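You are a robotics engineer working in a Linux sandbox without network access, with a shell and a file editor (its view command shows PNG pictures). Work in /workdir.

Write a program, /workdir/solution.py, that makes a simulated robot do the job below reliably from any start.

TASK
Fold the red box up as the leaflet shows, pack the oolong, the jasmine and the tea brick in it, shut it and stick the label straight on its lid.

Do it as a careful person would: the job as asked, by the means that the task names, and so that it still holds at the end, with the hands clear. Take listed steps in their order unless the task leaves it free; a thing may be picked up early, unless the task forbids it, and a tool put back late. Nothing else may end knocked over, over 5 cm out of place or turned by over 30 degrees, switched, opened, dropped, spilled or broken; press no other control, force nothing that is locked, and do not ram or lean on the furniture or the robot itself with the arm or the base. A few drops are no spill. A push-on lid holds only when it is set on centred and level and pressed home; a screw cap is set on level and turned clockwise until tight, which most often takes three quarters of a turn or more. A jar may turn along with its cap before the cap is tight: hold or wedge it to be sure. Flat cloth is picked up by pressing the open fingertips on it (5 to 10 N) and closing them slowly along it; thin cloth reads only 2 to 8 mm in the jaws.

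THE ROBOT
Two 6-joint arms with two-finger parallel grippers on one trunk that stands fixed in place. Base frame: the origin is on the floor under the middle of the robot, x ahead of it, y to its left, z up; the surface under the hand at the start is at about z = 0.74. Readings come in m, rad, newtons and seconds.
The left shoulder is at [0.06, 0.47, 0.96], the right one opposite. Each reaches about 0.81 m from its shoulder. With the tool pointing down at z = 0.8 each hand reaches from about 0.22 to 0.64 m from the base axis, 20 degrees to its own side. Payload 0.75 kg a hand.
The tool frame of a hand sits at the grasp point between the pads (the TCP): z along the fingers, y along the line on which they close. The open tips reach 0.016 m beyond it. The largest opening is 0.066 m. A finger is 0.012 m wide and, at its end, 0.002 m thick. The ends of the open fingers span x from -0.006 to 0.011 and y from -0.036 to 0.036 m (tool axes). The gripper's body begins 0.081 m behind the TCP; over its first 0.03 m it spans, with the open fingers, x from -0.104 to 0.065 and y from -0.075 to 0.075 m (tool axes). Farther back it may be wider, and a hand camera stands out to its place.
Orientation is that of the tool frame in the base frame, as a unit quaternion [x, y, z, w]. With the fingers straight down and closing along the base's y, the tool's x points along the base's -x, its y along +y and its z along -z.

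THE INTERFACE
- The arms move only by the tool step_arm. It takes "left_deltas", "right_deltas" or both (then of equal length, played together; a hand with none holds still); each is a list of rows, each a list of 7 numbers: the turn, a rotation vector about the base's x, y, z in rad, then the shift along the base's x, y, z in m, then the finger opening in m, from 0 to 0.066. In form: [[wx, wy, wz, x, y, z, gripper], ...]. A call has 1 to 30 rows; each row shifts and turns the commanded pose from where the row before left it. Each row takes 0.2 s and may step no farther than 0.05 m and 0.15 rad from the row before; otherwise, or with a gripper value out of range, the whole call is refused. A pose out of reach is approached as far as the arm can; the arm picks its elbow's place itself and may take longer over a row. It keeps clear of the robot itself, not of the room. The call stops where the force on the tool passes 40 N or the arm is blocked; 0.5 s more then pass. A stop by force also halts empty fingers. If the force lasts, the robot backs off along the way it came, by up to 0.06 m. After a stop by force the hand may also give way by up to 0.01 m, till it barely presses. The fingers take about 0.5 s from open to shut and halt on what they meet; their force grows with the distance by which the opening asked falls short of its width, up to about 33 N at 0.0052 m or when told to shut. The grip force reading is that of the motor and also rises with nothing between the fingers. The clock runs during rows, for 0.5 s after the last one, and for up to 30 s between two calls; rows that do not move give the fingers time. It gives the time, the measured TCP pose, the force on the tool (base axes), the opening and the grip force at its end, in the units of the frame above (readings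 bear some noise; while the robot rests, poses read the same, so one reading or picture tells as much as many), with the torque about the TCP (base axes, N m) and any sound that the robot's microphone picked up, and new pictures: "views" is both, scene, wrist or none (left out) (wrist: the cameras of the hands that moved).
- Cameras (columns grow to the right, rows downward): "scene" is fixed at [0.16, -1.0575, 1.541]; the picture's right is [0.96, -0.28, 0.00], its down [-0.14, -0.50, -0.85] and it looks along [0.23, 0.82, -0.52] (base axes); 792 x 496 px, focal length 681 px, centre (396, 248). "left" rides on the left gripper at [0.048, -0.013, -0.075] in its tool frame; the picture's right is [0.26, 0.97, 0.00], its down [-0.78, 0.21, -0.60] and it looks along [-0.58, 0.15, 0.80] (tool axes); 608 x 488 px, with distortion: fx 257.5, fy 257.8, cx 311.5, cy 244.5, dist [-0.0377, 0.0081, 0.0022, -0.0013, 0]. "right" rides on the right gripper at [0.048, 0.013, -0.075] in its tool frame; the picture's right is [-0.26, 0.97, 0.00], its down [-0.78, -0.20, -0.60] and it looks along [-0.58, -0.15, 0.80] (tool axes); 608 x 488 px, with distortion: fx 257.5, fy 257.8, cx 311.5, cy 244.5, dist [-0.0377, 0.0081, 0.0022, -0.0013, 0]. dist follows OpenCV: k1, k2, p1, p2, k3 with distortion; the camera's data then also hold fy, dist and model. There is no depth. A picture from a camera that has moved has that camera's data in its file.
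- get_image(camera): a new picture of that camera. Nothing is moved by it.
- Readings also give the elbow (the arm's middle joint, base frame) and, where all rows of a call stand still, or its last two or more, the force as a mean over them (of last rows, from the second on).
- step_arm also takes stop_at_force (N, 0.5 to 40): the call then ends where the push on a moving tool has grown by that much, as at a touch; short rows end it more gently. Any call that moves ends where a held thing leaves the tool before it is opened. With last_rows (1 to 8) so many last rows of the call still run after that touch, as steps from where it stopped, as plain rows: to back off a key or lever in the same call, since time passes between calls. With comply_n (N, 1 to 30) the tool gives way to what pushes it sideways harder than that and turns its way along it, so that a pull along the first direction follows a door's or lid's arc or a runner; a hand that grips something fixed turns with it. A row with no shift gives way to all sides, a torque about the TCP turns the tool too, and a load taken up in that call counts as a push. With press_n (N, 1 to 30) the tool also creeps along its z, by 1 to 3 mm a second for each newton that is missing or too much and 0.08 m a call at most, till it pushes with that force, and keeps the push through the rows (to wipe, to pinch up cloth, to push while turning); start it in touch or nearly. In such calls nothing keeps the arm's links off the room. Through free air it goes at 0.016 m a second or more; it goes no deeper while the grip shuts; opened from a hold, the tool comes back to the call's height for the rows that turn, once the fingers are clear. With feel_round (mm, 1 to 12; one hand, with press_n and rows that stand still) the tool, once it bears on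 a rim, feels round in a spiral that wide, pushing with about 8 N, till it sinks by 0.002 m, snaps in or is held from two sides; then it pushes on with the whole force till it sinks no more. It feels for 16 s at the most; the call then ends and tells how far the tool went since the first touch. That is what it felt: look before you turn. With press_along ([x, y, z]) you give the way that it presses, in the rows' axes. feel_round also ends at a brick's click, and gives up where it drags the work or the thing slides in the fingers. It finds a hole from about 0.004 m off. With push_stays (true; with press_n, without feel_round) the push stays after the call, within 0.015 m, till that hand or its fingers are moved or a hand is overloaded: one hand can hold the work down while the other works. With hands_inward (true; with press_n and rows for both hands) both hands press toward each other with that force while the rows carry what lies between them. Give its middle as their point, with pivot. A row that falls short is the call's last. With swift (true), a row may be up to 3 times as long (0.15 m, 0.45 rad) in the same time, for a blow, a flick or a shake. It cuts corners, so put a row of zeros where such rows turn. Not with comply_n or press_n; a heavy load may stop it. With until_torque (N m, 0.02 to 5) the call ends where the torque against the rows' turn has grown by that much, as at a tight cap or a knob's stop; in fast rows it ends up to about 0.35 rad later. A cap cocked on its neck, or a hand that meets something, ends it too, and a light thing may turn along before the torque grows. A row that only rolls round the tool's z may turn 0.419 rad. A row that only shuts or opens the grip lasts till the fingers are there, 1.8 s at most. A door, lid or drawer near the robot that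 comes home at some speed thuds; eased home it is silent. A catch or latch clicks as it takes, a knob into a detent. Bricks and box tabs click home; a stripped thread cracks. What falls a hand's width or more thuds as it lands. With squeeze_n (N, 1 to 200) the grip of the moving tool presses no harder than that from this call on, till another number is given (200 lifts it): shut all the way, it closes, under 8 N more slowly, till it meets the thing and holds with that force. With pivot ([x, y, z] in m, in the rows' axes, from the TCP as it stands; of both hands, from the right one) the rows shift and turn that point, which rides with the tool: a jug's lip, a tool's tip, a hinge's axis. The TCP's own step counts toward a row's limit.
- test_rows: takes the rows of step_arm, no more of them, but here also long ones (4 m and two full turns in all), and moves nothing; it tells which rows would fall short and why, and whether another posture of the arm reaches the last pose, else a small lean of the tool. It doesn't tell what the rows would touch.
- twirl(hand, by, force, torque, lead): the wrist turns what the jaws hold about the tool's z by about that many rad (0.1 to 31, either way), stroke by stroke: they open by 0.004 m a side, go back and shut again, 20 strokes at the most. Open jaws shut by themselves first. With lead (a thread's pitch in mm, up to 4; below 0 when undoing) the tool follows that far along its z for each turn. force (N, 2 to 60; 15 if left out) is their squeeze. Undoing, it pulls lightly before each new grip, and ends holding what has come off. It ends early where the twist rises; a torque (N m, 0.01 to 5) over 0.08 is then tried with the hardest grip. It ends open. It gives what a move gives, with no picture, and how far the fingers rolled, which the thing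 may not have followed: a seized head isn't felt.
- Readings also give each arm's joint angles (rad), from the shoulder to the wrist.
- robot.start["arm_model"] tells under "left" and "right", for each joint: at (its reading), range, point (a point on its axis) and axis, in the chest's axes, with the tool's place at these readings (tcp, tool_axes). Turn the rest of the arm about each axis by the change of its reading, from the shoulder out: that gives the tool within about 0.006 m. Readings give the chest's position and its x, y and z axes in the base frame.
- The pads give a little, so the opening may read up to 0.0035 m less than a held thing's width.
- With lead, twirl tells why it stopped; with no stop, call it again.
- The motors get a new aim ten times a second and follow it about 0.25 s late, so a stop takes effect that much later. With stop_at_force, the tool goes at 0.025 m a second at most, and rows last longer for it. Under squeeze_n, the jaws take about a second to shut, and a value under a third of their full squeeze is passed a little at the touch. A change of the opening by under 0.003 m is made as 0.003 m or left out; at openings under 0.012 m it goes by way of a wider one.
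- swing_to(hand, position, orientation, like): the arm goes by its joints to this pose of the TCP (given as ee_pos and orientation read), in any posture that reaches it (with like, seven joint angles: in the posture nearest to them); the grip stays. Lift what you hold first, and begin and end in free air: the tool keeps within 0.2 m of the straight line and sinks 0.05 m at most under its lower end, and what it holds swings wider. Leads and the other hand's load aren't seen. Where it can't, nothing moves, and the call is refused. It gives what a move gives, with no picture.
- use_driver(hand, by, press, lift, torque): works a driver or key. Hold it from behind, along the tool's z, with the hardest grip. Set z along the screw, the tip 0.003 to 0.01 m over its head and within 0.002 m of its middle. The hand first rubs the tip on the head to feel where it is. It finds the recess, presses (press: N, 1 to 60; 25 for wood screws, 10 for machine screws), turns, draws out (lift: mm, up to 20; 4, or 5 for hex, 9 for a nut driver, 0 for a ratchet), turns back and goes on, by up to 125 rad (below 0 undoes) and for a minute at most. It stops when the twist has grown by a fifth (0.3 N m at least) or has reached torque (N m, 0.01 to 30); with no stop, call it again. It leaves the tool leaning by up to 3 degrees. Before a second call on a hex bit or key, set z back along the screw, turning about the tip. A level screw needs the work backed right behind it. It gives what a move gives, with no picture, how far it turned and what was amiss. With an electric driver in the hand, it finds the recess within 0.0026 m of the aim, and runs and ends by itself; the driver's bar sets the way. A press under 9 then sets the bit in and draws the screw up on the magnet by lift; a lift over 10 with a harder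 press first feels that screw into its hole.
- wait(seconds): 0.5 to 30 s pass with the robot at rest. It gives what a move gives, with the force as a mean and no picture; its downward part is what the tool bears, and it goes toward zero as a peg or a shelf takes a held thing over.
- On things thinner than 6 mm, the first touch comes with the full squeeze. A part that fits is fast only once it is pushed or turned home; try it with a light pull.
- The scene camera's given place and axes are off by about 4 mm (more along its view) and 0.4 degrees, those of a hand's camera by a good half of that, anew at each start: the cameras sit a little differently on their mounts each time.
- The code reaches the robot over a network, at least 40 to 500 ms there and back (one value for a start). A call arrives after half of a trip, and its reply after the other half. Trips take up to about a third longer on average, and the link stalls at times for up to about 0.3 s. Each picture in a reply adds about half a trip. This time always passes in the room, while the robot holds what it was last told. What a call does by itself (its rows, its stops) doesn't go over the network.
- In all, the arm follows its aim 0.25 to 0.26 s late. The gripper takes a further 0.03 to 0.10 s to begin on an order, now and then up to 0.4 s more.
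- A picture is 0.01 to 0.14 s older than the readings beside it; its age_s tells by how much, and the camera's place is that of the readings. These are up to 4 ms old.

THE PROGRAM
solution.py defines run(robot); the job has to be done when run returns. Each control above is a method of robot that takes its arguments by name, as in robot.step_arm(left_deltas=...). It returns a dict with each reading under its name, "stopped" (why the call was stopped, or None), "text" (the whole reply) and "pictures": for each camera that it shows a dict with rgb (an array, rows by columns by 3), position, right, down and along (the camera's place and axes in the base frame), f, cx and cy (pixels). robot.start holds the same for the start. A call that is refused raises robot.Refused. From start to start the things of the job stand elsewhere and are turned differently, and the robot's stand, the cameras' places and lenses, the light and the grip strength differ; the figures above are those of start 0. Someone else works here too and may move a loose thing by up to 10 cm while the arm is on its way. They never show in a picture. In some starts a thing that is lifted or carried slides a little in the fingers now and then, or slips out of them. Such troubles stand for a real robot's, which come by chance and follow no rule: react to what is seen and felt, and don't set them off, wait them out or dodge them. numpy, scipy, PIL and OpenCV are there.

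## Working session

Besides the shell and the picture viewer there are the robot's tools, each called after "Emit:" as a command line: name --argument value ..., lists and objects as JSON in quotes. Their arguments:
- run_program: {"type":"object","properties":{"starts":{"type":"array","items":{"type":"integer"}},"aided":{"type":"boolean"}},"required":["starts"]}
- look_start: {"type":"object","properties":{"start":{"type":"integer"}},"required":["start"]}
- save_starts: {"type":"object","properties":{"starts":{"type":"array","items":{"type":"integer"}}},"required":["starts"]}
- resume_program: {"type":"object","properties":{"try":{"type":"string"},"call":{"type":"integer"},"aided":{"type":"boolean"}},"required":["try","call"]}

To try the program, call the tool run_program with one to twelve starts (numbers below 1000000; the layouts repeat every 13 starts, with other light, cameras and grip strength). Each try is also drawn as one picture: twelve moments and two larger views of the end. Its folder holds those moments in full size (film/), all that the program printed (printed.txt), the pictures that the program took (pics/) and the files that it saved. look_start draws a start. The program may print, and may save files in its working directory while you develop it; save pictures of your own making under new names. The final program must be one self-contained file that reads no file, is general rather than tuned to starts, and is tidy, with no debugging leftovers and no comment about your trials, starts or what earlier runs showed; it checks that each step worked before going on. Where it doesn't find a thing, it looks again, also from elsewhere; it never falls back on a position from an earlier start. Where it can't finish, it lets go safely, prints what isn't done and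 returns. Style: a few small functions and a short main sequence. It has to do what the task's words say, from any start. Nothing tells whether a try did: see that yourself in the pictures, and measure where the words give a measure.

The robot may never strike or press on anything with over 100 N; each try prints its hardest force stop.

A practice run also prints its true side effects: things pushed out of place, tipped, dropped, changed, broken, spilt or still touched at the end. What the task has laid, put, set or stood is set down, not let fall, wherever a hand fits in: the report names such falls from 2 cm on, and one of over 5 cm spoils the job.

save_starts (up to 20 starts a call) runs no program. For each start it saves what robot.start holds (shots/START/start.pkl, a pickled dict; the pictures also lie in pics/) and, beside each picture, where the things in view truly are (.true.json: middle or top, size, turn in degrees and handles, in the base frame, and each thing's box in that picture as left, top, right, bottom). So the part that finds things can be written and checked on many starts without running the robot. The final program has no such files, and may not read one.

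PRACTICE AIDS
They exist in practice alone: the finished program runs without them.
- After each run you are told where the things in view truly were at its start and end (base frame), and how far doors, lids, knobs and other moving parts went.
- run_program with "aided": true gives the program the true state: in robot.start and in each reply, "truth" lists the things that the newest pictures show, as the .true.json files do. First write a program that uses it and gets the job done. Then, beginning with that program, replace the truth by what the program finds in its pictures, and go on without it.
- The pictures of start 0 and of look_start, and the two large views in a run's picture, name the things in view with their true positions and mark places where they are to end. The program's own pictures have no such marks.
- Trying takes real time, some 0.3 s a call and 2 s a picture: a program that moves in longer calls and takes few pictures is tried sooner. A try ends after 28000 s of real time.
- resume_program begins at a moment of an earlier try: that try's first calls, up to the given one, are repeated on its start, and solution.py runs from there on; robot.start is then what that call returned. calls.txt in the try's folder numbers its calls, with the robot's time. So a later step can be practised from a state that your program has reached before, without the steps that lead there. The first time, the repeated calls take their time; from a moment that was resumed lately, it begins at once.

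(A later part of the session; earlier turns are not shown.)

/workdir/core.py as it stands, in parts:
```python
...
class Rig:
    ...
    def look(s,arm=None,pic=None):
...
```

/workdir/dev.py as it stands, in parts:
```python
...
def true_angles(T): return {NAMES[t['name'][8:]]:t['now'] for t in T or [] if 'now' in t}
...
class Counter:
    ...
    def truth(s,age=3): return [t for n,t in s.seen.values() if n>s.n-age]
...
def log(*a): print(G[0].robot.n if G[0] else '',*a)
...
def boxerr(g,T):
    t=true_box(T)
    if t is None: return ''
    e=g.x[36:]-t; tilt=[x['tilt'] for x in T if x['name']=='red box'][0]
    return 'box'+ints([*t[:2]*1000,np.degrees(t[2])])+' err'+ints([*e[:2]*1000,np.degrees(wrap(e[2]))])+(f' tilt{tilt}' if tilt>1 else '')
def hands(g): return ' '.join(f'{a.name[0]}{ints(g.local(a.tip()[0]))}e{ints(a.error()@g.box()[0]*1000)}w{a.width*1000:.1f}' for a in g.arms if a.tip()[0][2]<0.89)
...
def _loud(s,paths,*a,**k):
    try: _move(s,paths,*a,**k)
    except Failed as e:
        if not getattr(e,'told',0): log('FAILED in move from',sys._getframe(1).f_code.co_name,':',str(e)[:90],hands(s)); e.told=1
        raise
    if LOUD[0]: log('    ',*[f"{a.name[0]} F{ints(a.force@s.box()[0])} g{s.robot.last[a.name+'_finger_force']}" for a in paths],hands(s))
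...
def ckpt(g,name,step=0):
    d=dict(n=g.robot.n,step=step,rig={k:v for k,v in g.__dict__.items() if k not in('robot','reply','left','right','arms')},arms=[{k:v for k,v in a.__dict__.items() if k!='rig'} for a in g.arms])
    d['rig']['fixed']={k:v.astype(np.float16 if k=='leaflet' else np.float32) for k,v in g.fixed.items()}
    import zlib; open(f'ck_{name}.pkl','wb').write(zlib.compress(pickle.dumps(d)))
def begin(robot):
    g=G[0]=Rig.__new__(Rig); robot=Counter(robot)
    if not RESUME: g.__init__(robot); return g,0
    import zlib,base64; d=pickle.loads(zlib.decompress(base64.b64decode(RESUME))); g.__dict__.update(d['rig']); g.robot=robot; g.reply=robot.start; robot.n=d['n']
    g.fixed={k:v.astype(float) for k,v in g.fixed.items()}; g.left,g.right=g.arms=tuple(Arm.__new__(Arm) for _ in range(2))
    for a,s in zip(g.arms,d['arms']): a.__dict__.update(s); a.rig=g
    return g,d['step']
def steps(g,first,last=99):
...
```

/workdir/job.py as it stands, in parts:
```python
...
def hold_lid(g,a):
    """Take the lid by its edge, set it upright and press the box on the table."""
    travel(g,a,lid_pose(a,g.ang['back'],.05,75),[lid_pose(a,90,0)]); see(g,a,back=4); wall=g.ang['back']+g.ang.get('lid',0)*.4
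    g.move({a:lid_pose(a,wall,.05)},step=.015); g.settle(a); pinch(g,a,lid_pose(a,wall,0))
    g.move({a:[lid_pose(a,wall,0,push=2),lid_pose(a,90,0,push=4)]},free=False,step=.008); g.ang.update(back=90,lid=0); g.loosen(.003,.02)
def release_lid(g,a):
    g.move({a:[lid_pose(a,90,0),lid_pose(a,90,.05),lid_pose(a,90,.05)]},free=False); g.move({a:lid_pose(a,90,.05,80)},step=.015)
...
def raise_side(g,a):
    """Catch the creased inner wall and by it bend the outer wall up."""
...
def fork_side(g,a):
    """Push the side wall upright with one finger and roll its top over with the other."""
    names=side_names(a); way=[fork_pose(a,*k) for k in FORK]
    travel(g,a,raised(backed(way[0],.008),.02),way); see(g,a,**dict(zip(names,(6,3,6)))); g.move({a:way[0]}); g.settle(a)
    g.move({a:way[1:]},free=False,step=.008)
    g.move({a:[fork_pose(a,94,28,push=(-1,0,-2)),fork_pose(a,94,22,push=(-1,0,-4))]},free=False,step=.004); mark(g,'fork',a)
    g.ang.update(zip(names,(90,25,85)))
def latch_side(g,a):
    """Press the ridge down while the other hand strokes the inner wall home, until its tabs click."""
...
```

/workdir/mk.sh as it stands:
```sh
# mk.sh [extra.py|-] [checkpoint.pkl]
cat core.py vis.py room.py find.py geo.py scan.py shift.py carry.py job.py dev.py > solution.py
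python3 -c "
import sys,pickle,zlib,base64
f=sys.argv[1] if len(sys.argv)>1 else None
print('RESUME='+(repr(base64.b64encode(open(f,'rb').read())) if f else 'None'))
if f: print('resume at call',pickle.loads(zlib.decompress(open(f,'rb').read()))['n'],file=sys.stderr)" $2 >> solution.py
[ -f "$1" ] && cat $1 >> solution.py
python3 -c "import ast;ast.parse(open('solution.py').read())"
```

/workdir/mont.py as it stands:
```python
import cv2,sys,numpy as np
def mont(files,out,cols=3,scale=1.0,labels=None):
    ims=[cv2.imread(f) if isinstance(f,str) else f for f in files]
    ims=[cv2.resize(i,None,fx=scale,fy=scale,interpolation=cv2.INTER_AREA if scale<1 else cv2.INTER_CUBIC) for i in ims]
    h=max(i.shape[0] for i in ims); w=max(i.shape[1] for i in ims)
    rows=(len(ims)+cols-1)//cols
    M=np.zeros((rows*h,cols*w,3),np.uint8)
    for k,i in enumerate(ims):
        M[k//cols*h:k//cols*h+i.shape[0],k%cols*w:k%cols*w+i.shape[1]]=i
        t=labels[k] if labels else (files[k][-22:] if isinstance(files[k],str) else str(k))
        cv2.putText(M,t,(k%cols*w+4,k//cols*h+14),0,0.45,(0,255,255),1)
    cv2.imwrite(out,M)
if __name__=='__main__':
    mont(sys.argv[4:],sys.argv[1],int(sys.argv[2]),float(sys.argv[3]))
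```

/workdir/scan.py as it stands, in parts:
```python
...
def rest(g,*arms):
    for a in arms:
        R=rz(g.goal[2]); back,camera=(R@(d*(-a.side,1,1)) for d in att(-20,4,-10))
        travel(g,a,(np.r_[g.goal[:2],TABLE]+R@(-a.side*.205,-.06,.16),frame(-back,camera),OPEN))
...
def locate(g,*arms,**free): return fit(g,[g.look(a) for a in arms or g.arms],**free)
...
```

Emit:
run_program --starts '[33,28,31]' --aided true

```text
start 33: the program ran to its end; ended at 989 s after 502 calls; force stops 0; side effects: gift box flap is still touched; gift box left inner is still touched; picture: runs/063_start33/film.png
truly, at the start (base frame, m): red box middle [0.358, -0.025, 0.741], turned -88.0 degrees; oolong middle [0.382, 0.275, 0.758], turned -54.0 degrees; red box inside top [0.362, -0.025, 0.743], turned -88.0 degrees; jasmine middle [0.301, 0.354, 0.758], turned 36.0 degrees; tea brick middle [0.54, 0.345, 0.751], turned 130.0 degrees; label middle [0.579, -0.317, 0.815], turned -82.0 degrees; red box front wall middle [0.281, -0.029, 0.741], turned to 0.0 degrees (shut 90.0, open 0.0); red box back wall middle [0.435, -0.022, 0.741], turned to -0.0 degrees (shut 90.0, open 0.0); red box right outer wall middle [0.363, -0.144, 0.741], turned to -0.0 degrees (shut 90.0, open 0.0); red box right front ear middle [0.287, -0.141, 0.741], turned to -0.0 degrees (shut 90.0, open 0.0); red box right back ear middle [0.438, -0.134, 0.741], turned to 0.0 degrees (shut 90.0, open 0.0); red box right wall top middle [0.364, -0.173, 0.741], turned to -0.0 degrees (shut 90.0, open 0.0); red box left outer wall middle [0.353, 0.094, 0.741], turned to -0.0 degrees (shut 90.0, open 0.0); red box left front ear middle [0.278, 0.084, 0.741], turned to -0.0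 degrees (shut 90.0, open 0.0); red box right inner wall middle [0.365, -0.201, 0.741], turned to 0.0 degrees (shut 90.0, open 0.0); red box left back ear middle [0.429, 0.09, 0.741], turned to 0.0 degrees (shut 90.0, open 0.0)
truly, at the end (base frame, m): red box middle [0.362, -0.221, 0.836], turned 126.0 degrees; oolong middle [0.431, 0.446, 0.758], turned -58.0 degrees; red box inside top [0.359, -0.223, 0.836], turned 126.0 degrees; jasmine middle [0.318, 0.458, 0.758], turned 31.0 degrees; tea brick middle [0.54, 0.345, 0.751], turned 130.0 degrees; label middle [0.579, -0.317, 0.815], turned -82.0 degrees; red box left inner wall middle [0.315, -0.193, 0.907], turned to 22.4 degrees (shut 90.0, open 0.0); red box left wall top middle [0.326, -0.201, 0.932], turned to 48.1 degrees (shut 90.0, open 0.0); red box left lid wing middle [0.26, -0.215, 0.946], turned to -1.4 degrees (shut 90.0, open 0.0); red box left front ear middle [0.366, -0.192, 0.925], turned to 101.0 degrees (shut 90.0, open 0.0); red box left outer wall middle [0.349, -0.217, 0.931], turned to 90.9 degrees (shut 90.0, open 0.0); red box lid middle [0.252, -0.204, 0.847], turned to 2.9 degrees (shut 90.0, open 0.0); red box tuck flap middle [0.197, -0.16, 0.856], turned to 1.6 degrees (shut 90.0, open 0.0); red box front wall middle [0.371, -0.164, 0.842], turned to 88.8 degrees (shut 90.0, open 0.0); red box back wall middle [0.312, -0.249, 0.837], turned to 90.7 degrees (shut 90.0, open 0.0); red box right lid wing middle [0.253, -0.182, 0.755], turned to 52.8 degrees (shut 90.0, open 0.0)
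truly, parts that move: red box front wall turns from 90 (shut) to 0 (open) degrees: 0 at the start, 0 to 144.7 on the way, 88.8 at the end; red box back wall turns from 90 (shut) to 0 (open) degrees: -0 at the start, -0 to 142.4 on the way, 90.7 at the end; red box right outer wall turns from 90 (shut) to 0 (open) degrees: -0 at the start, -0.3 to 90.5 on the way, 89.5 at the end; red box right front ear turns from 90 (shut) to 0 (open) degrees: -0 at the start, -23.2 to 151.6 on the way, 89.4 at the end; red box right back ear turns from 90 (shut) to 0 (open) degrees: 0 at the start, -1.2 to 150.3 on the way, 89.4 at the end; red box right wall top turns from 90 (shut) to 0 (open) degrees: -0 at the start, -0 to 93.6 on the way, 92.9 at the end; red box left outer wall turns from 90 (shut) to 0 (open) degrees: -0 at the start, -0.3 to 91.3 on the way, 90.9 at the end; red box left front ear turns from 90 (shut) to 0 (open) degrees: -0 at the start, -25 to 163.3 on the way, 101 at the end
ck=85 bearR=90 fearL=97 fearR=90 front=86 innerR=110 outerR=90 topR=70 box(364 43 -96) err(2 -4 1) tilt12 l(81 -10 14)e(-2 4 3)w0.0 r(89 5 33)e(3 1 -2)w47.3
412 SOUND heard: click
413  * press back=87 bearR=89 fearL=97 fearR=89 front=88 innerR=87 outerR=90 topR=93 box(359 42 -96) err(7 -3 1) tilt14 l(81 -11 12)e(-2 3 1)w0.0 r(90 2 30)e(4 -3 -4)w46.9
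421   fit 0.86 back=91/nan front=90/nan box(372 43 -104) err(6 -3 1) !fearL=82/97
421  > centre_box
428  * rim  l(-56 -53 36)e(-1 -1 -2)w2.4
434   fit 0.86 front=90/nan back=90/nan box(366 36 -94) err(5 -2 1) !fearL=82/97
436   see 0.66 r back=88/88 box(366 36 -94) err(5 -2 1)
442  > raise_side left
450  * raised bearL=90 bearR=89 fearL=97 innerL=21 innerR=86 outerL=86 topR=93 box(364 33 -92) err(4 -0 -1) l(-91 -19 84)e(-3 -0 -2)w1.8 r(70 50 89)e(2 -3 1)w1.8
453  > fork_side left
460  * fork bearL=90 bearR=89 fearL=97 innerL=100 outerL=90 topL=14 topR=93 box(364 30 -92) err(1 3 -1) l(-87 9 42)e(-0 4 3)w44.4 r(72 53 89)e(4 -3 1)w1.8
462  > latch_side left
466 SOUND heard: click
467  * press back=90 bearL=89 fearL=89 front=90 innerL=98 innerR=86 outerL=90 topL=82 wingL=-4 box(362 33 -93) err(3 0 0) tilt8 l(-90 7 32)e(-5 2 -3)w47.3 r(-82 -11 15)e(1 3 4)w0.0
475   fit 0.64 back=89/90 front=90/89 box(362 -207 107) err(-30 -49 -163) tilt75 !topL=93/39 !innerL=86/41
475  > centre_box
475 FAILED in travel : the left hand cannot make the move from [ 258. -239.  833.] 
475  > back_off left
477  > back_off right
483   fit 0.65 front=90/89 back=91/91 box(359 -213 115) err(-25 -44 -178) tilt74 !topL=93/57 !innerL=86/23 !fearL=82/111
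483 FAILED in travel : the left hand cannot make the move from [ 263. -231.  833.] 
483  > back_off left
485  > back_off right
491   fit 0.64 front=89/89 back=85/90 box(364 -221 128) err(-27 -36 167) tilt80 !topL=93/48 !innerL=86/25 !fearL=82/111
491 FAILED in travel : the left hand cannot make the move from [ 266. -229.  833.] 
491  > back_off left
493  > back_off right
499   fit 0.64 front=85/89 back=87/91 box(362 -221 126) err(-24 -28 168) tilt82 !topL=93/47 !innerL=86/23 !wingR=0/52 !fearL=82/100
499 FAILED in centre_box : the box does not slide back 
499 GAVE UP Failed('the box does not slide back') ['fold_sides:1094', 'centre_box:1037', 'insist:936']
502 END back=91 fearL=101 front=89 innerL=22 lid=3 outerL=91 topL=48 tuck=2 wingL=-1 wingR=53 box(362 -221 126) err(-24 -28 168) tilt83
502 END oolon(499 -448 18 176 0) jasmi(575 -364 18 -95 0) tea b(353 -477 11 4 0) label(-205 -119 75 152 0)

start 28: the program ran to its end; ended at 899 s after 406 calls; force stops 0; side effects: none; picture: runs/063_start28/film.png
truly, at the start (base frame, m): red box middle [0.394, 0.049, 0.741], turned -100.0 degrees; oolong middle [0.266, 0.235, 0.758], turned 122.0 degrees; red box inside top [0.398, 0.048, 0.743], turned -100.0 degrees; jasmine middle [0.618, 0.382, 0.758], turned 112.0 degrees; tea brick middle [0.508, 0.286, 0.751], turned 75.0 degrees; label middle [0.549, -0.314, 0.815], turned -105.0 degrees; red box right outer wall middle [0.374, -0.069, 0.741], turned to -0.0 degrees (shut 90.0, open 0.0); red box right front ear middle [0.3, -0.049, 0.741], turned to -0.0 degrees (shut 90.0, open 0.0); red box right wall top middle [0.369, -0.097, 0.741], turned to -0.0 degrees (shut 90.0, open 0.0); red box right inner wall middle [0.364, -0.125,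 0.741], turned to 0.0 degrees (shut 90.0, open 0.0); red box left inner wall middle [0.424, 0.222, 0.741], turned to 0.0 degrees (shut 90.0, open 0.0); red box right back ear middle [0.449, -0.075, 0.741], turned to 0.0 degrees (shut 90.0, open 0.0); red box front wall middle [0.318, 0.062, 0.741], turned to 0.0 degrees (shut 90.0, open 0.0); red box left wall top middle [0.419, 0.194, 0.741], turned to -0.0 degrees (shut 90.0, open 0.0); red box left outer wall middle [0.414, 0.166, 0.741], turned to -0.0 degrees (shut 90.0, open 0.0); red box left front ear middle [0.338, 0.172, 0.741], turned to -0.0 degrees (shut 90.0, open 0.0)
truly, at the end (base frame, m): red box middle [0.36, 0.235, 0.741], turned 21.0 degrees; oolong middle [0.322, 0.454, 0.758], turned 117.0 degrees; red box inside top [0.359, 0.239, 0.743], turned 21.0 degrees; jasmine middle [0.618, 0.382, 0.758], turned 112.0 degrees; tea brick middle [0.516, 0.422, 0.751], turned 59.0 degrees; label middle [0.549, -0.314, 0.815], turned -105.0 degrees; red box tuck flap middle [0.337, 0.296, 0.914], turned to -0.9 degrees (shut 90.0, open 0.0); red box lid middle [0.338, 0.291, 0.842], turned to 1.4 degrees (shut 90.0, open 0.0); red box left lid wing middle [0.245, 0.255, 0.843], turned to -1.1 degrees (shut 90.0, open 0.0); red box back wall middle [0.34, 0.286, 0.767], turned to 84.5 degrees (shut 90.0, open 0.0); red box left back ear middle [0.266, 0.232, 0.768], turned to 91.6 degrees (shut 90.0, open 0.0); red box right lid wing middle [0.432, 0.328, 0.843], turned to -1.3 degrees (shut 90.0, open 0.0); red box left front ear middle [0.291, 0.175, 0.767], turned to 97.6 degrees (shut 90.0, open 0.0); red box front wall middle [0.38, 0.186, 0.767], turned to 86.0 degrees (shut 90.0, open 0.0); red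 box right inner wall middle [0.455, 0.272, 0.798], turned to 56.4 degrees (shut 90.0, open 0.0); red box left outer wall middle [0.249, 0.192, 0.742], turned to 0.6 degrees (shut 90.0, open 0.0)
truly, parts that move: red box right outer wall turns from 90 (shut) to 0 (open) degrees: -0 at the start, -0.3 to 90.6 on the way, 89.4 at the end; red box right front ear turns from 90 (shut) to 0 (open) degrees: -0 at the start, -21.2 to 159.5 on the way, 89.4 at the end; red box right wall top turns from 90 (shut) to 0 (open) degrees: -0 at the start, -0.8 to 95.8 on the way, 49.6 at the end; red box right inner wall turns from 90 (shut) to 0 (open) degrees: 0 at the start, 0 to 132.3 on the way, 56.4 at the end; red box left inner wall turns from 90 (shut) to 0 (open) degrees: 0 at the start, 0 to 41.1 on the way, 20.5 at the end; red box right back ear turns from 90 (shut) to 0 (open) degrees: 0 at the start, -1.1 to 152 on the way, 88.6 at the end; red box front wall turns from 90 (shut) to 0 (open) degrees: 0 at the start, 0 to 144 on the way, 86 at the end; red box left wall top turns from 90 (shut) to 0 (open) degrees: -0 at the start, -0 to 5.1 on the way, 0.4 at the end
 bearR=0/-1 back=77/77 box(366 33 -94) err(0 1 1)
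310  * bearR back=77 bearL=92 bearR=149 fearL=99 fearR=-9 front=89 box(366 33 -94) err(0 1 1) l(-56 -49 39)e(0 -1 1)w2.6 r(65 33 20)e(-2 2 0)w0.0
313   see 0.93 r fearR=0/-9 front=93/89 box(366 33 -94) err(-1 1 0)
325  * fearR back=77 bearL=92 bearR=89 fearL=99 fearR=157 front=89 innerR=24 box(366 33 -94) err(-1 1 0) l(-55 -48 38)e(0 -1 0)w2.6 r(66 -29 22)e(-1 -0 0)w0.0
333   fit 0.89 bearR=82/nan fearR=82/93 back=77/nan front=93/nan box(366 33 -94) err(4 1 0) !fearL=82/99
333 STEP 5 rolling the side walls in
333  > centre_box
341  > raise_side right
349  * raised back=91 bearL=92 bearR=89 fearR=93 innerR=22 outerR=85 box(365 38 -95) err(0 -1 1) l(-69 53 88)e(-4 -2 0)w2.0 r(90 -15 87)e(0 2 1)w2.0
352  > fork_side right
355   see 0.66 r outerR=50/48 topR=3/-1 innerR=25/30 box(362 39 -96) err(0 -1 2)
362  * fork back=91 bearL=92 bearR=93 fearR=93 innerR=98 outerR=91 topR=15 box(362 40 -96) err(0 -2 2) l(-70 55 88)e(-4 -3 -0)w2.0 r(88 10 43)e(1 5 4)w46.1
364  > latch_side right
368 SOUND heard: click
369  * press back=88 bearR=89 fearL=98 fearR=89 front=88 innerR=85 outerR=90 topR=96 box(361 40 -96) err(1 -2 2) tilt6 l(79 -10 13)e(-4 4 2)w0.0 r(88 8 34)e(3 3 -0)w47.0
377   fit 0.43 back=102/76 front=93/86 box(356 245 29) err(-65 9 -173) !bearL=82/92 !innerR=86/56 !fearL=82/98
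377  > centre_box
377 FAILED in travel : the left hand finds no free way 
377  > back_off left
379  > back_off right
385   fit 0.48 front=91/86 back=103/76 box(356 245 29) err(-74 13 174) !bearL=82/92 !innerR=86/56 !fearL=82/98
385 FAILED in travel : the left hand finds no free way 
385  > back_off left
387  > back_off right
393   fit 0.48 front=87/86 back=102/76 box(356 245 29) err(-78 13 170) !bearL=82/92 !innerR=86/56 !fearL=82/98
395   fit 0.88 front=87/86 box(359 245 28) err(6 8 -180) !bearL=82/92 !innerR=86/56 !fearL=82/98 !back=102/93
395 FAILED in see : the box has moved l(11 -83 103)e(0 8 10)w39.4
395  > back_off left
397  > back_off right
403   fit 0.51 front=89/86 back=112/84 box(360 235 21) err(-57 -8 -179) !bearL=82/92 !innerR=86/56 !fearL=82/98
403 FAILED in centre_box : the box does not slide back 
403 GAVE UP Failed('the box does not slide back') ['fold_sides:1092', 'centre_box:1037', 'insist:936']
406 END back=84 bearL=92 fearL=98 front=86 innerR=56 lid=1 outerL=1 tuck=-1 wingL=-1 wingR=-1 box(360 235 21) err(-57 -8 -179)
406 END oolon(43 218 18 96 0) jasmi(294 45 18 91 0) tea b(213 119 11 38 0) label(-20 -580 75 -126 0)

start 31: the program ran to its end; ended at 218 s after 149 calls; force stops 1, the hardest at 40 N; side effects: gift box is still touched; gift box back is still touched; picture: runs/063_start31/film.png
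truly, at the start (base frame, m): red box middle [0.554, -0.016, 0.741], turned 90.0 degrees; oolong middle [0.499, 0.287, 0.758], turned -98.0 degrees; red box inside top [0.55, -0.016, 0.743], turned 90.0 degrees; jasmine middle [0.47, 0.379, 0.758], turned -46.0 degrees; tea brick middle [0.354, 0.27, 0.751], turned 40.0 degrees; label middle [0.411, -0.364, 0.815], turned -83.0 degrees; red box tuck flap middle [0.33, -0.015, 0.741], turned to -0.0 degrees (shut 90.0, open 0.0); red box left lid wing middle [0.401, -0.116, 0.741], turned to 0.0 degrees (shut 90.0, open 0.0); red box lid middle [0.402, -0.016, 0.741], turned to -0.0 degrees (shut 90.0, open 0.0); red box right lid wing middle [0.401, 0.085, 0.741], turned to 0.0 degrees (shut 90.0, open 0.0); red box back wall middle [0.477, -0.016, 0.741], turned to -0.0 degrees (shut 90.0, open 0.0); red box left back ear middle [0.478, -0.128, 0.741], turned to 0.0 degrees (shut 90.0, open 0.0); red box right back ear middle [0.479, 0.096, 0.741], turned to 0.0 degrees (shut 90.0, open 0.0); red box left outer wall middle [0.554, -0.135, 0.741], turned to -0.0 degrees (shut 90.0, open 0.0); red box left wall top middle [0.554, -0.164, 0.741], turned to -0.0 degrees (shut 90.0, open 0.0); red box left inner wall middle [0.554, -0.192, 0.741], turned to 0.0 degrees (shut 90.0, open 0.0)
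truly, at the end (base frame, m): red box middle [0.404, 0.025, 0.741], turned 28.0 degrees; oolong middle [0.471, 0.525, 0.758], turned -103.0 degrees; red box inside top [0.402, 0.029, 0.743], turned 28.0 degrees; jasmine middle [0.544, 0.435, 0.758], turned -55.0 degrees; tea brick middle [0.354, 0.466, 0.751], turned 60.0 degrees; label middle [0.411, -0.364, 0.815], turned -83.0 degrees; red box right back ear middle [0.468, 0.145, 0.742], turned to 0.4 degrees (shut 90.0, open 0.0); red box left front ear middle [0.34, -0.094, 0.742], turned to 0.7 degrees (shut 90.0, open 0.0); red box left outer wall middle [0.299, -0.03, 0.742], turned to 0.3 degrees (shut 90.0, open 0.0); red box front wall middle [0.44, -0.043, 0.742], turned to 0.4 degrees (shut 90.0, open 0.0); red box right outer wall middle [0.509, 0.081, 0.742], turned to 0.1 degrees (shut 90.0, open 0.0); red box right lid wing middle [0.421, 0.208, 0.742], turned to 0.3 degrees (shut 90.0, open 0.0); red box back wall middle [0.368, 0.093, 0.741], turned to -0.0 degrees (shut 90.0, open 0.0); red box left wall top middle [0.273, -0.044, 0.742], turned to 0.7 degrees (shut 90.0, open 0.0); red box right wall top middle [0.534, 0.094, 0.742], turned to 0.0 degrees (shut 90.0, open 0.0); red box lid middle [0.332, 0.16, 0.742], turned to 0.1 degrees (shut 90.0, open 0.0)
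truly, parts that move: red box tuck flap turns from 90 (shut) to 0 (open) degrees: -0 at the start, -0 to -0 on the way, 0 at the end; red box left lid wing turns from 90 (shut) to 0 (open) degrees: 0 at the start, 0 to 0.8 on the way, 0.8 at the end; red box lid turns from 90 (shut) to 0 (open) degrees: -0 at the start, -0.3 to 0.1 on the way, 0.1 at the end; red box right lid wing turns from 90 (shut) to 0 (open) degrees: 0 at the start, 0 to 0.3 on the way, 0.3 at the end; red box back wall turns from 90 (shut) to 0 (open) degrees: -0 at the start, -0.2 to 0.4 on the way, -0 at the end; red box left back ear turns from 90 (shut) to 0 (open) degrees: 0 at the start, 0 to 0.7 on the way, 0.7 at the end; red box right back ear turns from 90 (shut) to 0 (open) degrees: 0 at the start, 0 to 0.5 on the way, 0.4 at the end; red box left outer wall turns from 90 (shut) to 0 (open) degrees: -0 at the start, -0 to 1.9 on the way, 0.3 at the end
0 STEP 0 finding the things
37 goal (368 34) edge 0.275 o(497 292 0) t(354 276 40) j(468 385 0) l(411 -361 277)
37 STEP 1 placing the blank
37  grasp tea brick (350 470) 22 (40 60 20)
39   look tea brick 4 (350 276 40) (-4 6 751 40 0)
51   look tea brick 1 (350 471 61) (-4 5 751 60 0)
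51  grasp jasmine (510 430) 30 (320 315 20)
53   look jasmine 1 (468 386 0) (-2 7 758 -46 0)
65   look jasmine 2 (512 429 360) (-1 6 758 -51 0)
65  grasp oolong (470 530) 30 (320 315 0)
67   look oolong 1 (497 293 0) (-2 6 758 -98 0)
79   look oolong 2 (469 532 360) (-2 7 758 -103 0)
83   fit 0.90 box(554 -16 90) err(2 3 -0)
83  slide (516 -13 90) (489 -2 134)
87   fit 0.97 box(554 -16 90) err(0 5 -0)
102   fit 0.90 box(427 205 93) err(1 6 0)
102  grasp jasmine (540 440) 30 (680 315 0)
104   look jasmine 1 (512 430 360) (-1 7 758 -51 0)
113   look jasmine 2 (542 441 360) (-2 6 758 -55 0)
117   fit 0.90 box(427 205 93) err(1 6 0)
117  slide (388 209 93) (398 48 46)
121   fit 0.97 box(427 205 93) err(-1 6 -0)
134   fit 0.92 box(431 37 53) err(0 3 -0)
134  slide (400 65 53) (402 53 4)
138   fit 0.98 box(431 37 53) err(-0 3 -0)
146 STOPPED stopped in row 1 (right hand): the force on the tool passed its limit at 40 N (the readings are from after the
146 FAILED in move from pull : stopped in row 1 (right hand): the force on the tool passed its limit at 40 N (the reading l(80 47 7)e(0 0 0)w5.4 r(-90 12 6)e(0 0 0)w4.0
146 GAVE UP Failed('stopped in row 1 (right hand): the force on the tool passed its limit at 40 N (the readings are from after the stop); the commanded pose is now the measured one') ['slide_blank:799', 'pull:790', '_loud:1244', 'move:163']
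149 END back=-0 bearR=0 fearL=1 front=0 lid=0 outerL=0 outerR=0 topL=1 topR=0 wingR=0 box(404 25 28) err(27 15 25)
149 END oolon(294 410 18 -131 0) jasmi(316 296 18 -83 0) tea b(163 413 11 32 0) label(-176 -347 75 -111 0)
```

View /workdir/runs/063_start31/film.png

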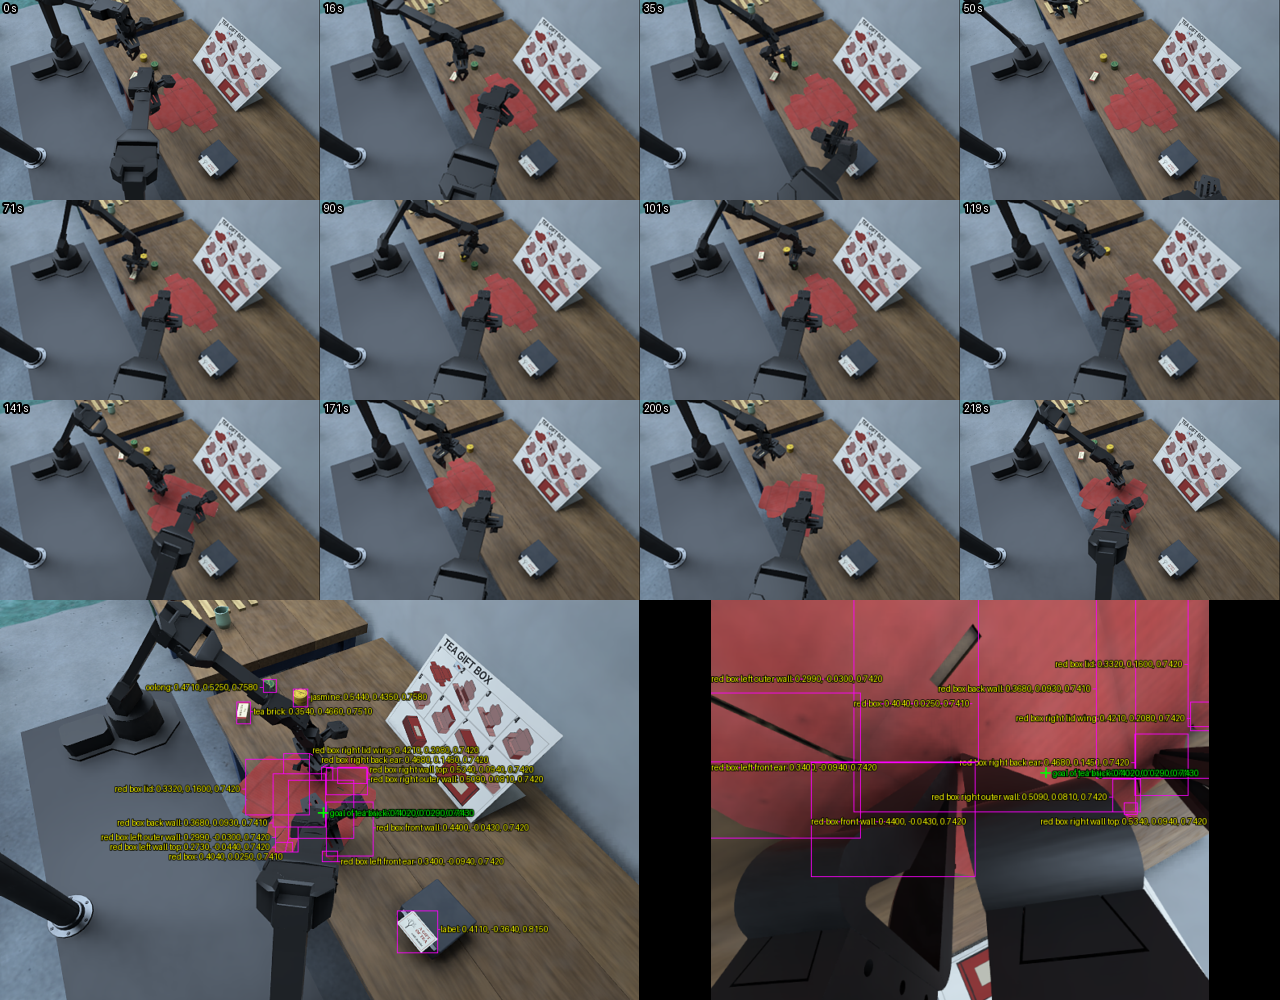

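```bash
cd /workdir && sed -n '86,103p;136,147p' runs/063_start31/calls.txt | cut -c1-250; ls runs/063_start28 | tr '\n' ' '
```

```text
86 129.4 s get_image
87 129.6 s get_image
88 131.4 s step_arm
89 132.8 s step_arm
90 135.7 s step_arm
91 136.5 s step_arm
92 137.3 s step_arm
93 138.1 s step_arm
94 138.9 s step_arm
95 139.7 s step_arm
96 141.3 s step_arm
97 142.2 s swing_to
98 143.2 s swing_to
99 146.4 s step_arm
100 149.8 s step_arm
101 149.9 s get_image
102 150.1 s get_image
103 155.5 s step_arm
136 207.4 s step_arm
137 207.5 s get_image
138 207.7 s get_image
139 209.5 s step_arm
140 210.9 s step_arm
141 213.5 s step_arm
142 214.3 s step_arm
143 215.1 s step_arm
144 215.9 s step_arm
145 216.7 s step_arm
146 217.9 s step_arm
147 218.0 s get_image
calls.txt ck_0.pkl ck_1.pkl ck_2.pkl ck_3.pkl ck_4.pkl ck_5.pkl film film.png m0092l_levered.jpg m0093r_levered.jpg m0114l_levered.jpg m0136l_levered.jpg m0157r_lifted.jpg m0180r_lifted.jpg m0205r_over.jpg m0229r_over.jpg m0261l_bearL.jpg m0278l_fearL.jpg m0309r_bearR.jpg m0324r_fearR.jpg m0348r_raised.jpg m0361r_fork.jpg m0368l_press.jpg o0057.jpg o0061.jpg o0073.jpg o0101.jpg o0123.jpg o0144.jpg o0168.jpg o0190.jpg o0214.jpg o0238.jpg o0287.jpg o0333.jpg o0377.jpg o0385.jpg o0393.jpg o0395.jpg o0403.jpg pics printed.txt solution.py zl.jpg zr.jpg zs.jpg 
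```

```bash
cd /workdir && python3 mont.py v/a.png 3 0.8 runs/063_start28/m0361r_fork.jpg runs/063_start28/m0368l_press.jpg runs/063_start33/m04*press.jpg; ls runs/063_start33/m04*; sed -n '/STEP 2/,/STEP 5/p' runs/063_start28/printed.txt | cut -c1-200; sed -n '/STEP 5/,/click/p' runs/063_start33/printed.txt | cut -c1-200
```

```text
runs/063_start33/m0401r_fork.jpg
runs/063_start33/m0408l_press.jpg
runs/063_start33/m0412l_press.jpg
runs/063_start33/m0449l_raised.jpg
runs/063_start33/m0459l_fork.jpg
runs/063_start33/m0466r_press.jpg
73 STEP 2 creasing the flaps
73  > lever_up inner 14
94  * levered innerL=41 innerR=47 topL=2 topR=2 box(368 36 -97) err(5 2 0) l(-167 -29 19)e(-2 -4 -2)w50.2 r(166 -27 21)e(2 -2 -1)w52.8
101   fit 0.89 innerL=20/21 innerR=25/25 box(369 36 -97) err(5 2 0)
101  > lever_up fear 12
115  * levered fearL=46 innerL=21 innerR=25 box(370 36 -97) err(4 2 0) l(-104 -75 20)e(-1 -4 -1)w49.6
116 STOPPED stopped in row 3 (left hand): the held thing left the tool; the commanded pose is now the measured one
123   fit 0.89 fearL=24/24 box(372 28 -96) err(4 2 0)
123  > lever_up bear 22
137  * levered bearL=45 fearL=24 innerL=21 innerR=24 box(370 28 -97) err(6 2 1) l(-103 65 20)e(-2 -6 -2)w50.5
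144   fit 0.89 bearL=19/24 box(372 23 -97) err(4 1 0)
144 STEP 3 raising the long walls
144  > lift_wall -1
158  * lifted bearL=24 fearL=42 front=54 innerL=21 box(372 23 -97) err(3 2 0) l(-109 -57 34)e(-2 -1 1)w2.0 r(-1 -11 5)e(4 -2 0)w4.1
168   fit 0.89 front=32/nan fearL=24/24 box(372 23 -97) err(4 2 0)
168  > lift_wall 1
181  * lifted back=62 bearL=41 fearL=24 front=29 innerL=21 box(371 23 -97) err(5 2 0) l(-109 51 32)e(-2 1 -1)w2.0 r(-3 8 6)e(2 -2 1)w4.6
190   fit 0.93 back=30/nan bearL=23/24 box(372 24 -97) err(4 1 1)
190  > turn_wall 1
206  * over back=142 bearL=-25 fearL=24 front=29 innerL=21 box(346 29 -103) err(28 -5 7) tilt2 l(-116 29 26)e(-3 -1 -2)w2.3
214   fit 0.90 back=87/nan bearL=1/nan box(366 20 -98) err(4 1 1)
214  > turn_wall -1
230  * over back=80 bearL=3 fearL=-21 fearR=-21 front=144 innerL=21 box(382 18 -91) err(-13 3 -6) l(-116 -33 26)e(-3 -4 -2)w2.6
238   fit 0.85 front=79/nan fearL=1/2 box(375 18 -90) err(14 1 1) !fearR=0/-9
238 STEP 4 folding the ears in
238  > fold_ear_pair left
240   see 0.89 r front=78/86 box(375 18 -90) err(14 1 1)
247  * rim  r(56 -53 35)e(1 -1 -3)w2.3
250   see 0.79 l bearL=1/3 back=87/78 box(363 34 -95) err(5 -1 1)
262  * bearL back=77 bearL=155 fearL=2 fearR=-9 front=90 box(363 33 -95) err(5 1 1) l(-65 31 19)e(1 -0 -1)w0.0 r(57 -53 34)e(2 -2 -4)w2.3
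267   see 0.96 l fearL=3/2 front=92/90 box(363 33 -95) err(5 1 2)
279  * fearL back=77 bearL=92 fearL=165 fearR=-9 front=90 innerL=20 box(364 33 -95) err(4 1 2) l(-65 -30 21)e(1 -0 -1)w0.0 r(56 -53 34)e(2 -2 -4)w2.3
287   fit 0.89 bearL=82/nan fearL=82/99 back=78/nan front=92/nan box(364 33 -95) err(5 0 1) !fearR=0/-9
287  > fold_ear_pair right
295  * rim  l(-56 -52 38)e(-1 -0 -0)w2.6
298   see 0.85 r bearR=0/-1 back=77/77 box(366 33 -94) err(0 1 1)
310  * bearR back=77 bearL=92 bearR=149 fearL=99 fearR=-9 front=89 box(366 33 -94) err(0 1 1) l(-56 -49 39)e(0 -1 1)w2.6 r(65 33 20)e(-2 2 0)w0.0
313   see 0.93 r fearR=0/-9 front=93/89 box(366 33 -94) err(-1 1 0)
325  * fearR back=77 bearL=92 bearR=89 fearL=99 fearR=157 front=89 innerR=24 box(366 33 -94) err(-1 1 0) l(-55 -48 38)e(0 -1 0)w2.6 r(66 -29 22)e(-1 -0 0)w0.0
333   fit 0.89 bearR=82/nan fearR=82/93 back=77/nan front=93/nan box(366 33 -94) err(4 1 0) !fearL=82/99
333 STEP 5 rolling the side walls in
373 STEP 5 rolling the side walls in
373  > centre_box
375   see 0.68 l back=79/78 box(366 38 -94) err(5 -2 0)
381  > raise_side right
383   see 0.94 r innerR=21/21 box(365 40 -95) err(1 -1 -0)
389  * raised back=90 bearL=90 bearR=89 fearR=90 innerR=17 outerR=88 box(365 39 -95) err(1 -0 -0) l(-68 53 88)e(-1 -2 -0)w1.8 r(93 -15 82)e(3 -0 -4)w1.8
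392  > fork_side right
395   see 0.70 r outerR=50/49 topR=3/0 innerR=25/26 box(363 41 -95) err(3 -2 -0)
402  * fork back=89 bearL=90 bearR=90 fearR=90 innerR=98 outerR=90 topR=15 box(365 45 -96) err(1 -6 1) l(-72 54 87)e(-5 -1 -1)w1.8 r(87 8 42)e(0 4 4)w45.8
404  > latch_side right
409  * press back=85 bearR=90 fearL=97 fearR=90 front=86 innerR=110 outerR=90 topR=70 box(364 43 -96) err(2 -4 1) tilt12 l(81 -10 14)e(-2 4 3)w0.0 r(89 5 33)e(3 1 -2)w47.3
412 SOUND heard: click
```

View /workdir/v/a.png

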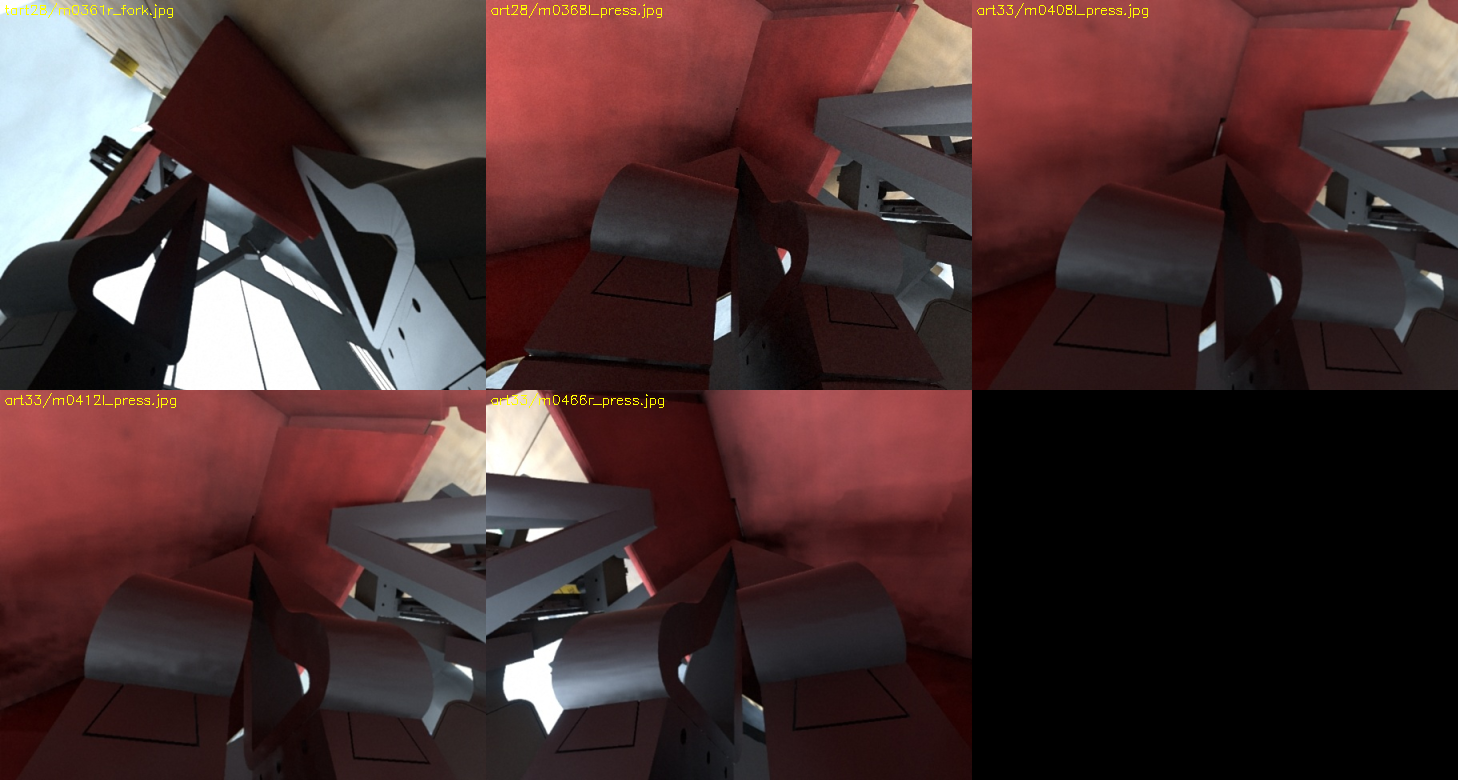

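```bash
cd /workdir && sed -n '362,378p' runs/063_start28/calls.txt | tr '\n' ';'; cat >> dev.py <<'E'
SNAP=[0]
def snap(g,tag):
    v=g.look(); cv2.imwrite(f's{g.robot.n:04d}_{tag}.jpg',v.rgb[60:400,180:620,::-1]); T=g.robot.truth(1); A=true_angles(T)
    log(' #',tag,*[f'{k}={x:.0f}' for k,x in sorted(A.items()) if abs(x)>2 and k[:3] in('out','top','inn','fro','bac','lid')],boxerr(g,T),hands(g))
_move2=Rig.move
def _snapping(s,*a,**k):
    _move2(s,*a,**k)
    if SNAP[0]: snap(s,sys._getframe(1).f_code.co_name)
Rig.move=_snapping
E
sed -i "s/sys._getframe(1).f_code.co_name,':'/sys._getframe(2).f_code.co_name,':'/" dev.py
cat > e.py <<'E'
def run(robot):
    g,k=begin(robot); L,R=g.arms; g.clicks=0
    hold_lid(g,L); raise_side(g,R); ckpt(g,'raised',5); fork_side(g,R); release_lid(g,L); ckpt(g,'fork',5); SNAP[0]=1; LOUD[0]=1
    latch_side(g,R); rest(g,L,R); SNAP[0]=0; locate(g,back=5); steps(g,99)
E
sh mk.sh e.py runs/063_start28/ck_5.pkl
```

```text
362 801.6 s get_image;363 803.8 s step_arm;364 806.0 s step_arm;365 812.0 s step_arm;366 816.0 s step_arm;367 817.8 s step_arm;368 820.4 s step_arm;369 820.8 s get_image;370 823.2 s step_arm;371 826.0 s step_arm;372 828.0 s step_arm;373 833.8 s step_arm;374 840.9 s step_arm;375 843.0 s step_arm;376 843.5 s get_image;377 844.3 s get_image;378 847.0 s step_arm;resume at call 333
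```

Emit:
resume_program --try "063_start28" --call 333 --aided true

```text
start 28: the program ran to its end; ended at 851 s after 53 calls; force stops 0; side effects: gift box flap is still touched; picture: runs/064_start28/film.png
truly, at the start (base frame, m): red box middle [0.394, 0.049, 0.741], turned -100.0 degrees; oolong middle [0.266, 0.235, 0.758], turned 122.0 degrees; red box inside top [0.398, 0.048, 0.743], turned -100.0 degrees; jasmine middle [0.618, 0.382, 0.758], turned 112.0 degrees; tea brick middle [0.508, 0.286, 0.751], turned 75.0 degrees; label middle [0.549, -0.314, 0.815], turned -105.0 degrees; red box right outer wall middle [0.374, -0.069, 0.741], turned to -0.0 degrees (shut 90.0, open 0.0); red box right front ear middle [0.3, -0.049, 0.741], turned to -0.0 degrees (shut 90.0, open 0.0); red box right wall top middle [0.369, -0.097, 0.741], turned to -0.0 degrees (shut 90.0, open 0.0); red box right inner wall middle [0.364, -0.125, 0.741], turned to 0.0 degrees (shut 90.0, open 0.0); red box left inner wall middle [0.424, 0.222, 0.741], turned to 0.0 degrees (shut 90.0, open 0.0); red box right back ear middle [0.449, -0.075, 0.741], turned to 0.0 degrees (shut 90.0, open 0.0); red box front wall middle [0.318, 0.062, 0.741], turned to 0.0 degrees (shut 90.0, open 0.0); red box left wall top middle [0.419, 0.194, 0.741], turned to -0.0 degrees (shut 90.0, open 0.0); red box left outer wall middle [0.414, 0.166, 0.741], turned to -0.0 degrees (shut 90.0, open 0.0); red box left front ear middle [0.338, 0.172, 0.741], turned to -0.0 degrees (shut 90.0, open 0.0)
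truly, at the end (base frame, m): red box middle [0.281, 0.026, 0.808], turned -116.0 degrees; oolong middle [0.322, 0.454, 0.758], turned 117.0 degrees; red box inside top [0.278, 0.027, 0.811], turned -116.0 degrees; jasmine middle [0.618, 0.382, 0.758], turned 112.0 degrees; tea brick middle [0.516, 0.422, 0.751], turned 59.0 degrees; label middle [0.549, -0.314, 0.815], turned -105.0 degrees; red box left inner wall middle [0.347, 0.187, 0.805], turned to 21.1 degrees (shut 90.0, open 0.0); red box left wall top middle [0.344, 0.159, 0.808], turned to 1.2 degrees (shut 90.0, open 0.0); red box left lid wing middle [0.221, 0.166, 0.845], turned to 0.1 degrees (shut 90.0, open 0.0); red box left back ear middle [0.288, 0.121, 0.833], turned to 91.8 degrees (shut 90.0, open 0.0); red box left outer wall middle [0.332, 0.133, 0.808], turned to 1.1 degrees (shut 90.0, open 0.0); red box right outer wall middle [0.215, -0.064, 0.803], turned to 51.3 degrees (shut 90.0, open 0.0); red box right back ear middle [0.209, -0.041, 0.833], turned to 86.1 degrees (shut 90.0, open 0.0); red box right wall top middle [0.189, -0.068, 0.796], turned to 47.6 degrees (shut 90.0, open 0.0); red box left front ear middle [0.304, 0.111, 0.771], turned to 97.9 degrees (shut 90.0, open 0.0); red box right inner wall middle [0.193, -0.042, 0.794], turned to 70.4 degrees (shut 90.0, open 0.0)
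truly, parts that move: red box right outer wall turns from 90 (shut) to 0 (open) degrees: -0 at the start, -0.3 to 90.6 on the way, 51.3 at the end; red box right front ear turns from 90 (shut) to 0 (open) degrees: -0 at the start, -21.2 to 159.5 on the way, 89.4 at the end; red box right wall top turns from 90 (shut) to 0 (open) degrees: -0 at the start, -1.2 to 91.1 on the way, 47.6 at the end; red box right inner wall turns from 90 (shut) to 0 (open) degrees: 0 at the start, 0 to 131 on the way, 70.4 at the end; red box left inner wall turns from 90 (shut) to 0 (open) degrees: 0 at the start, 0 to 41.1 on the way, 21.1 at the end; red box right back ear turns from 90 (shut) to 0 (open) degrees: 0 at the start, -1.1 to 152 on the way, 86.1 at the end; red box front wall turns from 90 (shut) to 0 (open) degrees: 0 at the start, 0 to 144 on the way, 85.6 at the end; red box left wall top turns from 90 (shut) to 0 (open) degrees: -0 at the start, -0 to 5.1 on the way, 1.2 at the end
   l F(-8 -6 2) g22.4 l(57 -15 106)e(0 -1 4)w0.0 r(85 7 42)e(-2 2 4)w45.8
363  # run back=89 front=86 innerR=100 outerR=91 topR=13 box(364 41 -96) err(2 -5 2) l(57 -15 106)e(0 -1 4)w0.0 r(85 7 42)e(-2 2 4)w45.8
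364      l F(-16 -6 7) g22.7 l(67 -6 21)e(-3 8 1)w0.0 r(85 6 41)e(-2 2 2)w46.1
365  # latch_side back=87 front=86 innerR=130 outerR=90 topR=36 box(364 41 -96) err(2 -5 2) tilt3 l(67 -6 21)e(-3 8 1)w0.0 r(85 6 41)e(-2 2 2)w46.1
366      r F(9 -0 10) g5.8 l F(-21 -6 5) g23.0 l(72 -6 19)e(-8 8 -5)w0.0 r(86 6 39)e(-0 1 1)w46.7
367  # latch_side back=87 front=86 innerR=125 outerR=90 topR=49 box(365 40 -97) err(1 -4 3) tilt4 l(72 -6 19)e(-8 8 -5)w0.0 r(86 6 39)e(-0 1 1)w46.7
368 SOUND heard: click
368      r F(12 -2 21) g9.4 l F(-25 -10 15) g23.4 l(80 -7 16)e(-3 7 5)w0.0 r(89 6 34)e(3 1 0)w46.7
369  # latch_side back=88 front=88 innerR=92 outerR=90 topR=88 box(363 37 -96) err(3 -1 2) tilt5 l(80 -7 16)e(-3 7 5)w0.0 r(89 6 34)e(3 1 0)w46.7
370  * press back=88 bearR=89 fearL=98 front=88 innerR=91 outerR=90 topR=90 box(363 37 -96) err(3 -1 2) tilt5 l(80 -7 16)e(-3 7 5)w0.0 r(89 6 34)e(3 1 0)w46.7
371      l F(9 5 -8) g23.7 r F(-6 3 -3) g1.2 l(74 -13 16)e(0 1 0)w0.0 r(88 6 39)e(-0 1 2)w44.7
372  # latch_side back=88 front=88 innerR=88 outerR=89 topR=91 box(365 39 -102) err(1 -3 8) l(74 -13 16)e(0 1 0)w0.0 r(88 6 39)e(-0 1 2)w44.7
373      l F(-0 0 -6) g24.0 l(59 -11 115)e(2 3 3)w0.0 r(87 8 48)e(-1 3 11)w44.4
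374  # latch_side back=88 front=88 innerR=95 outerR=90 topR=84 box(359 56 -96) err(7 -20 2) tilt11 l(59 -11 115)e(2 3 3)w0.0 r(87 8 48)e(-1 3 11)w44.4
375      r F(-5 6 -8) g0.1 l(59 -10 116)e(2 4 4)w0.0 r(142 8 74)e(-1 3 3)w44.4
376  # latch_side back=88 front=88 innerR=95 outerR=90 topR=84 box(360 55 -96) err(6 -19 2) tilt11 l(59 -10 116)e(2 4 4)w0.0 r(142 8 74)e(-1 3 3)w44.4
377      l F(7 7 -2) g0.1 r(143 8 76)e(0 3 5)w44.4
378  # run back=81 front=86 innerL=21 innerR=70 outerR=52 topR=48 box(340 -11 -114) err(26 47 20) tilt38 r(143 8 76)e(0 3 5)w44.4
380      r F(0 1 -6) g0.2 
381  # run back=82 innerL=21 innerR=70 outerR=51 topR=48 box(281 26 -116) err(85 10 22) tilt106 
383   fit 0.62 back=94/nan box(281 26 -116) err(-84 7 60) tilt106 !bearL=82/92 !fearL=82/98 !innerR=86/70 !topR=93/48 !outerR=90/51
383 DONE
386 END bearL=92 bearR=86 fearL=98 innerL=21 innerR=70 outerL=1 outerR=51 topL=1 topR=48 wingL=0 box(281 26 -116) err(-84 7 60) tilt106
386 END oolon(-403 -151 18 -127 0) jasmi(-468 147 18 -132 0) tea b(-459 38 11 175 0) label(188 390 75 11 0)
```

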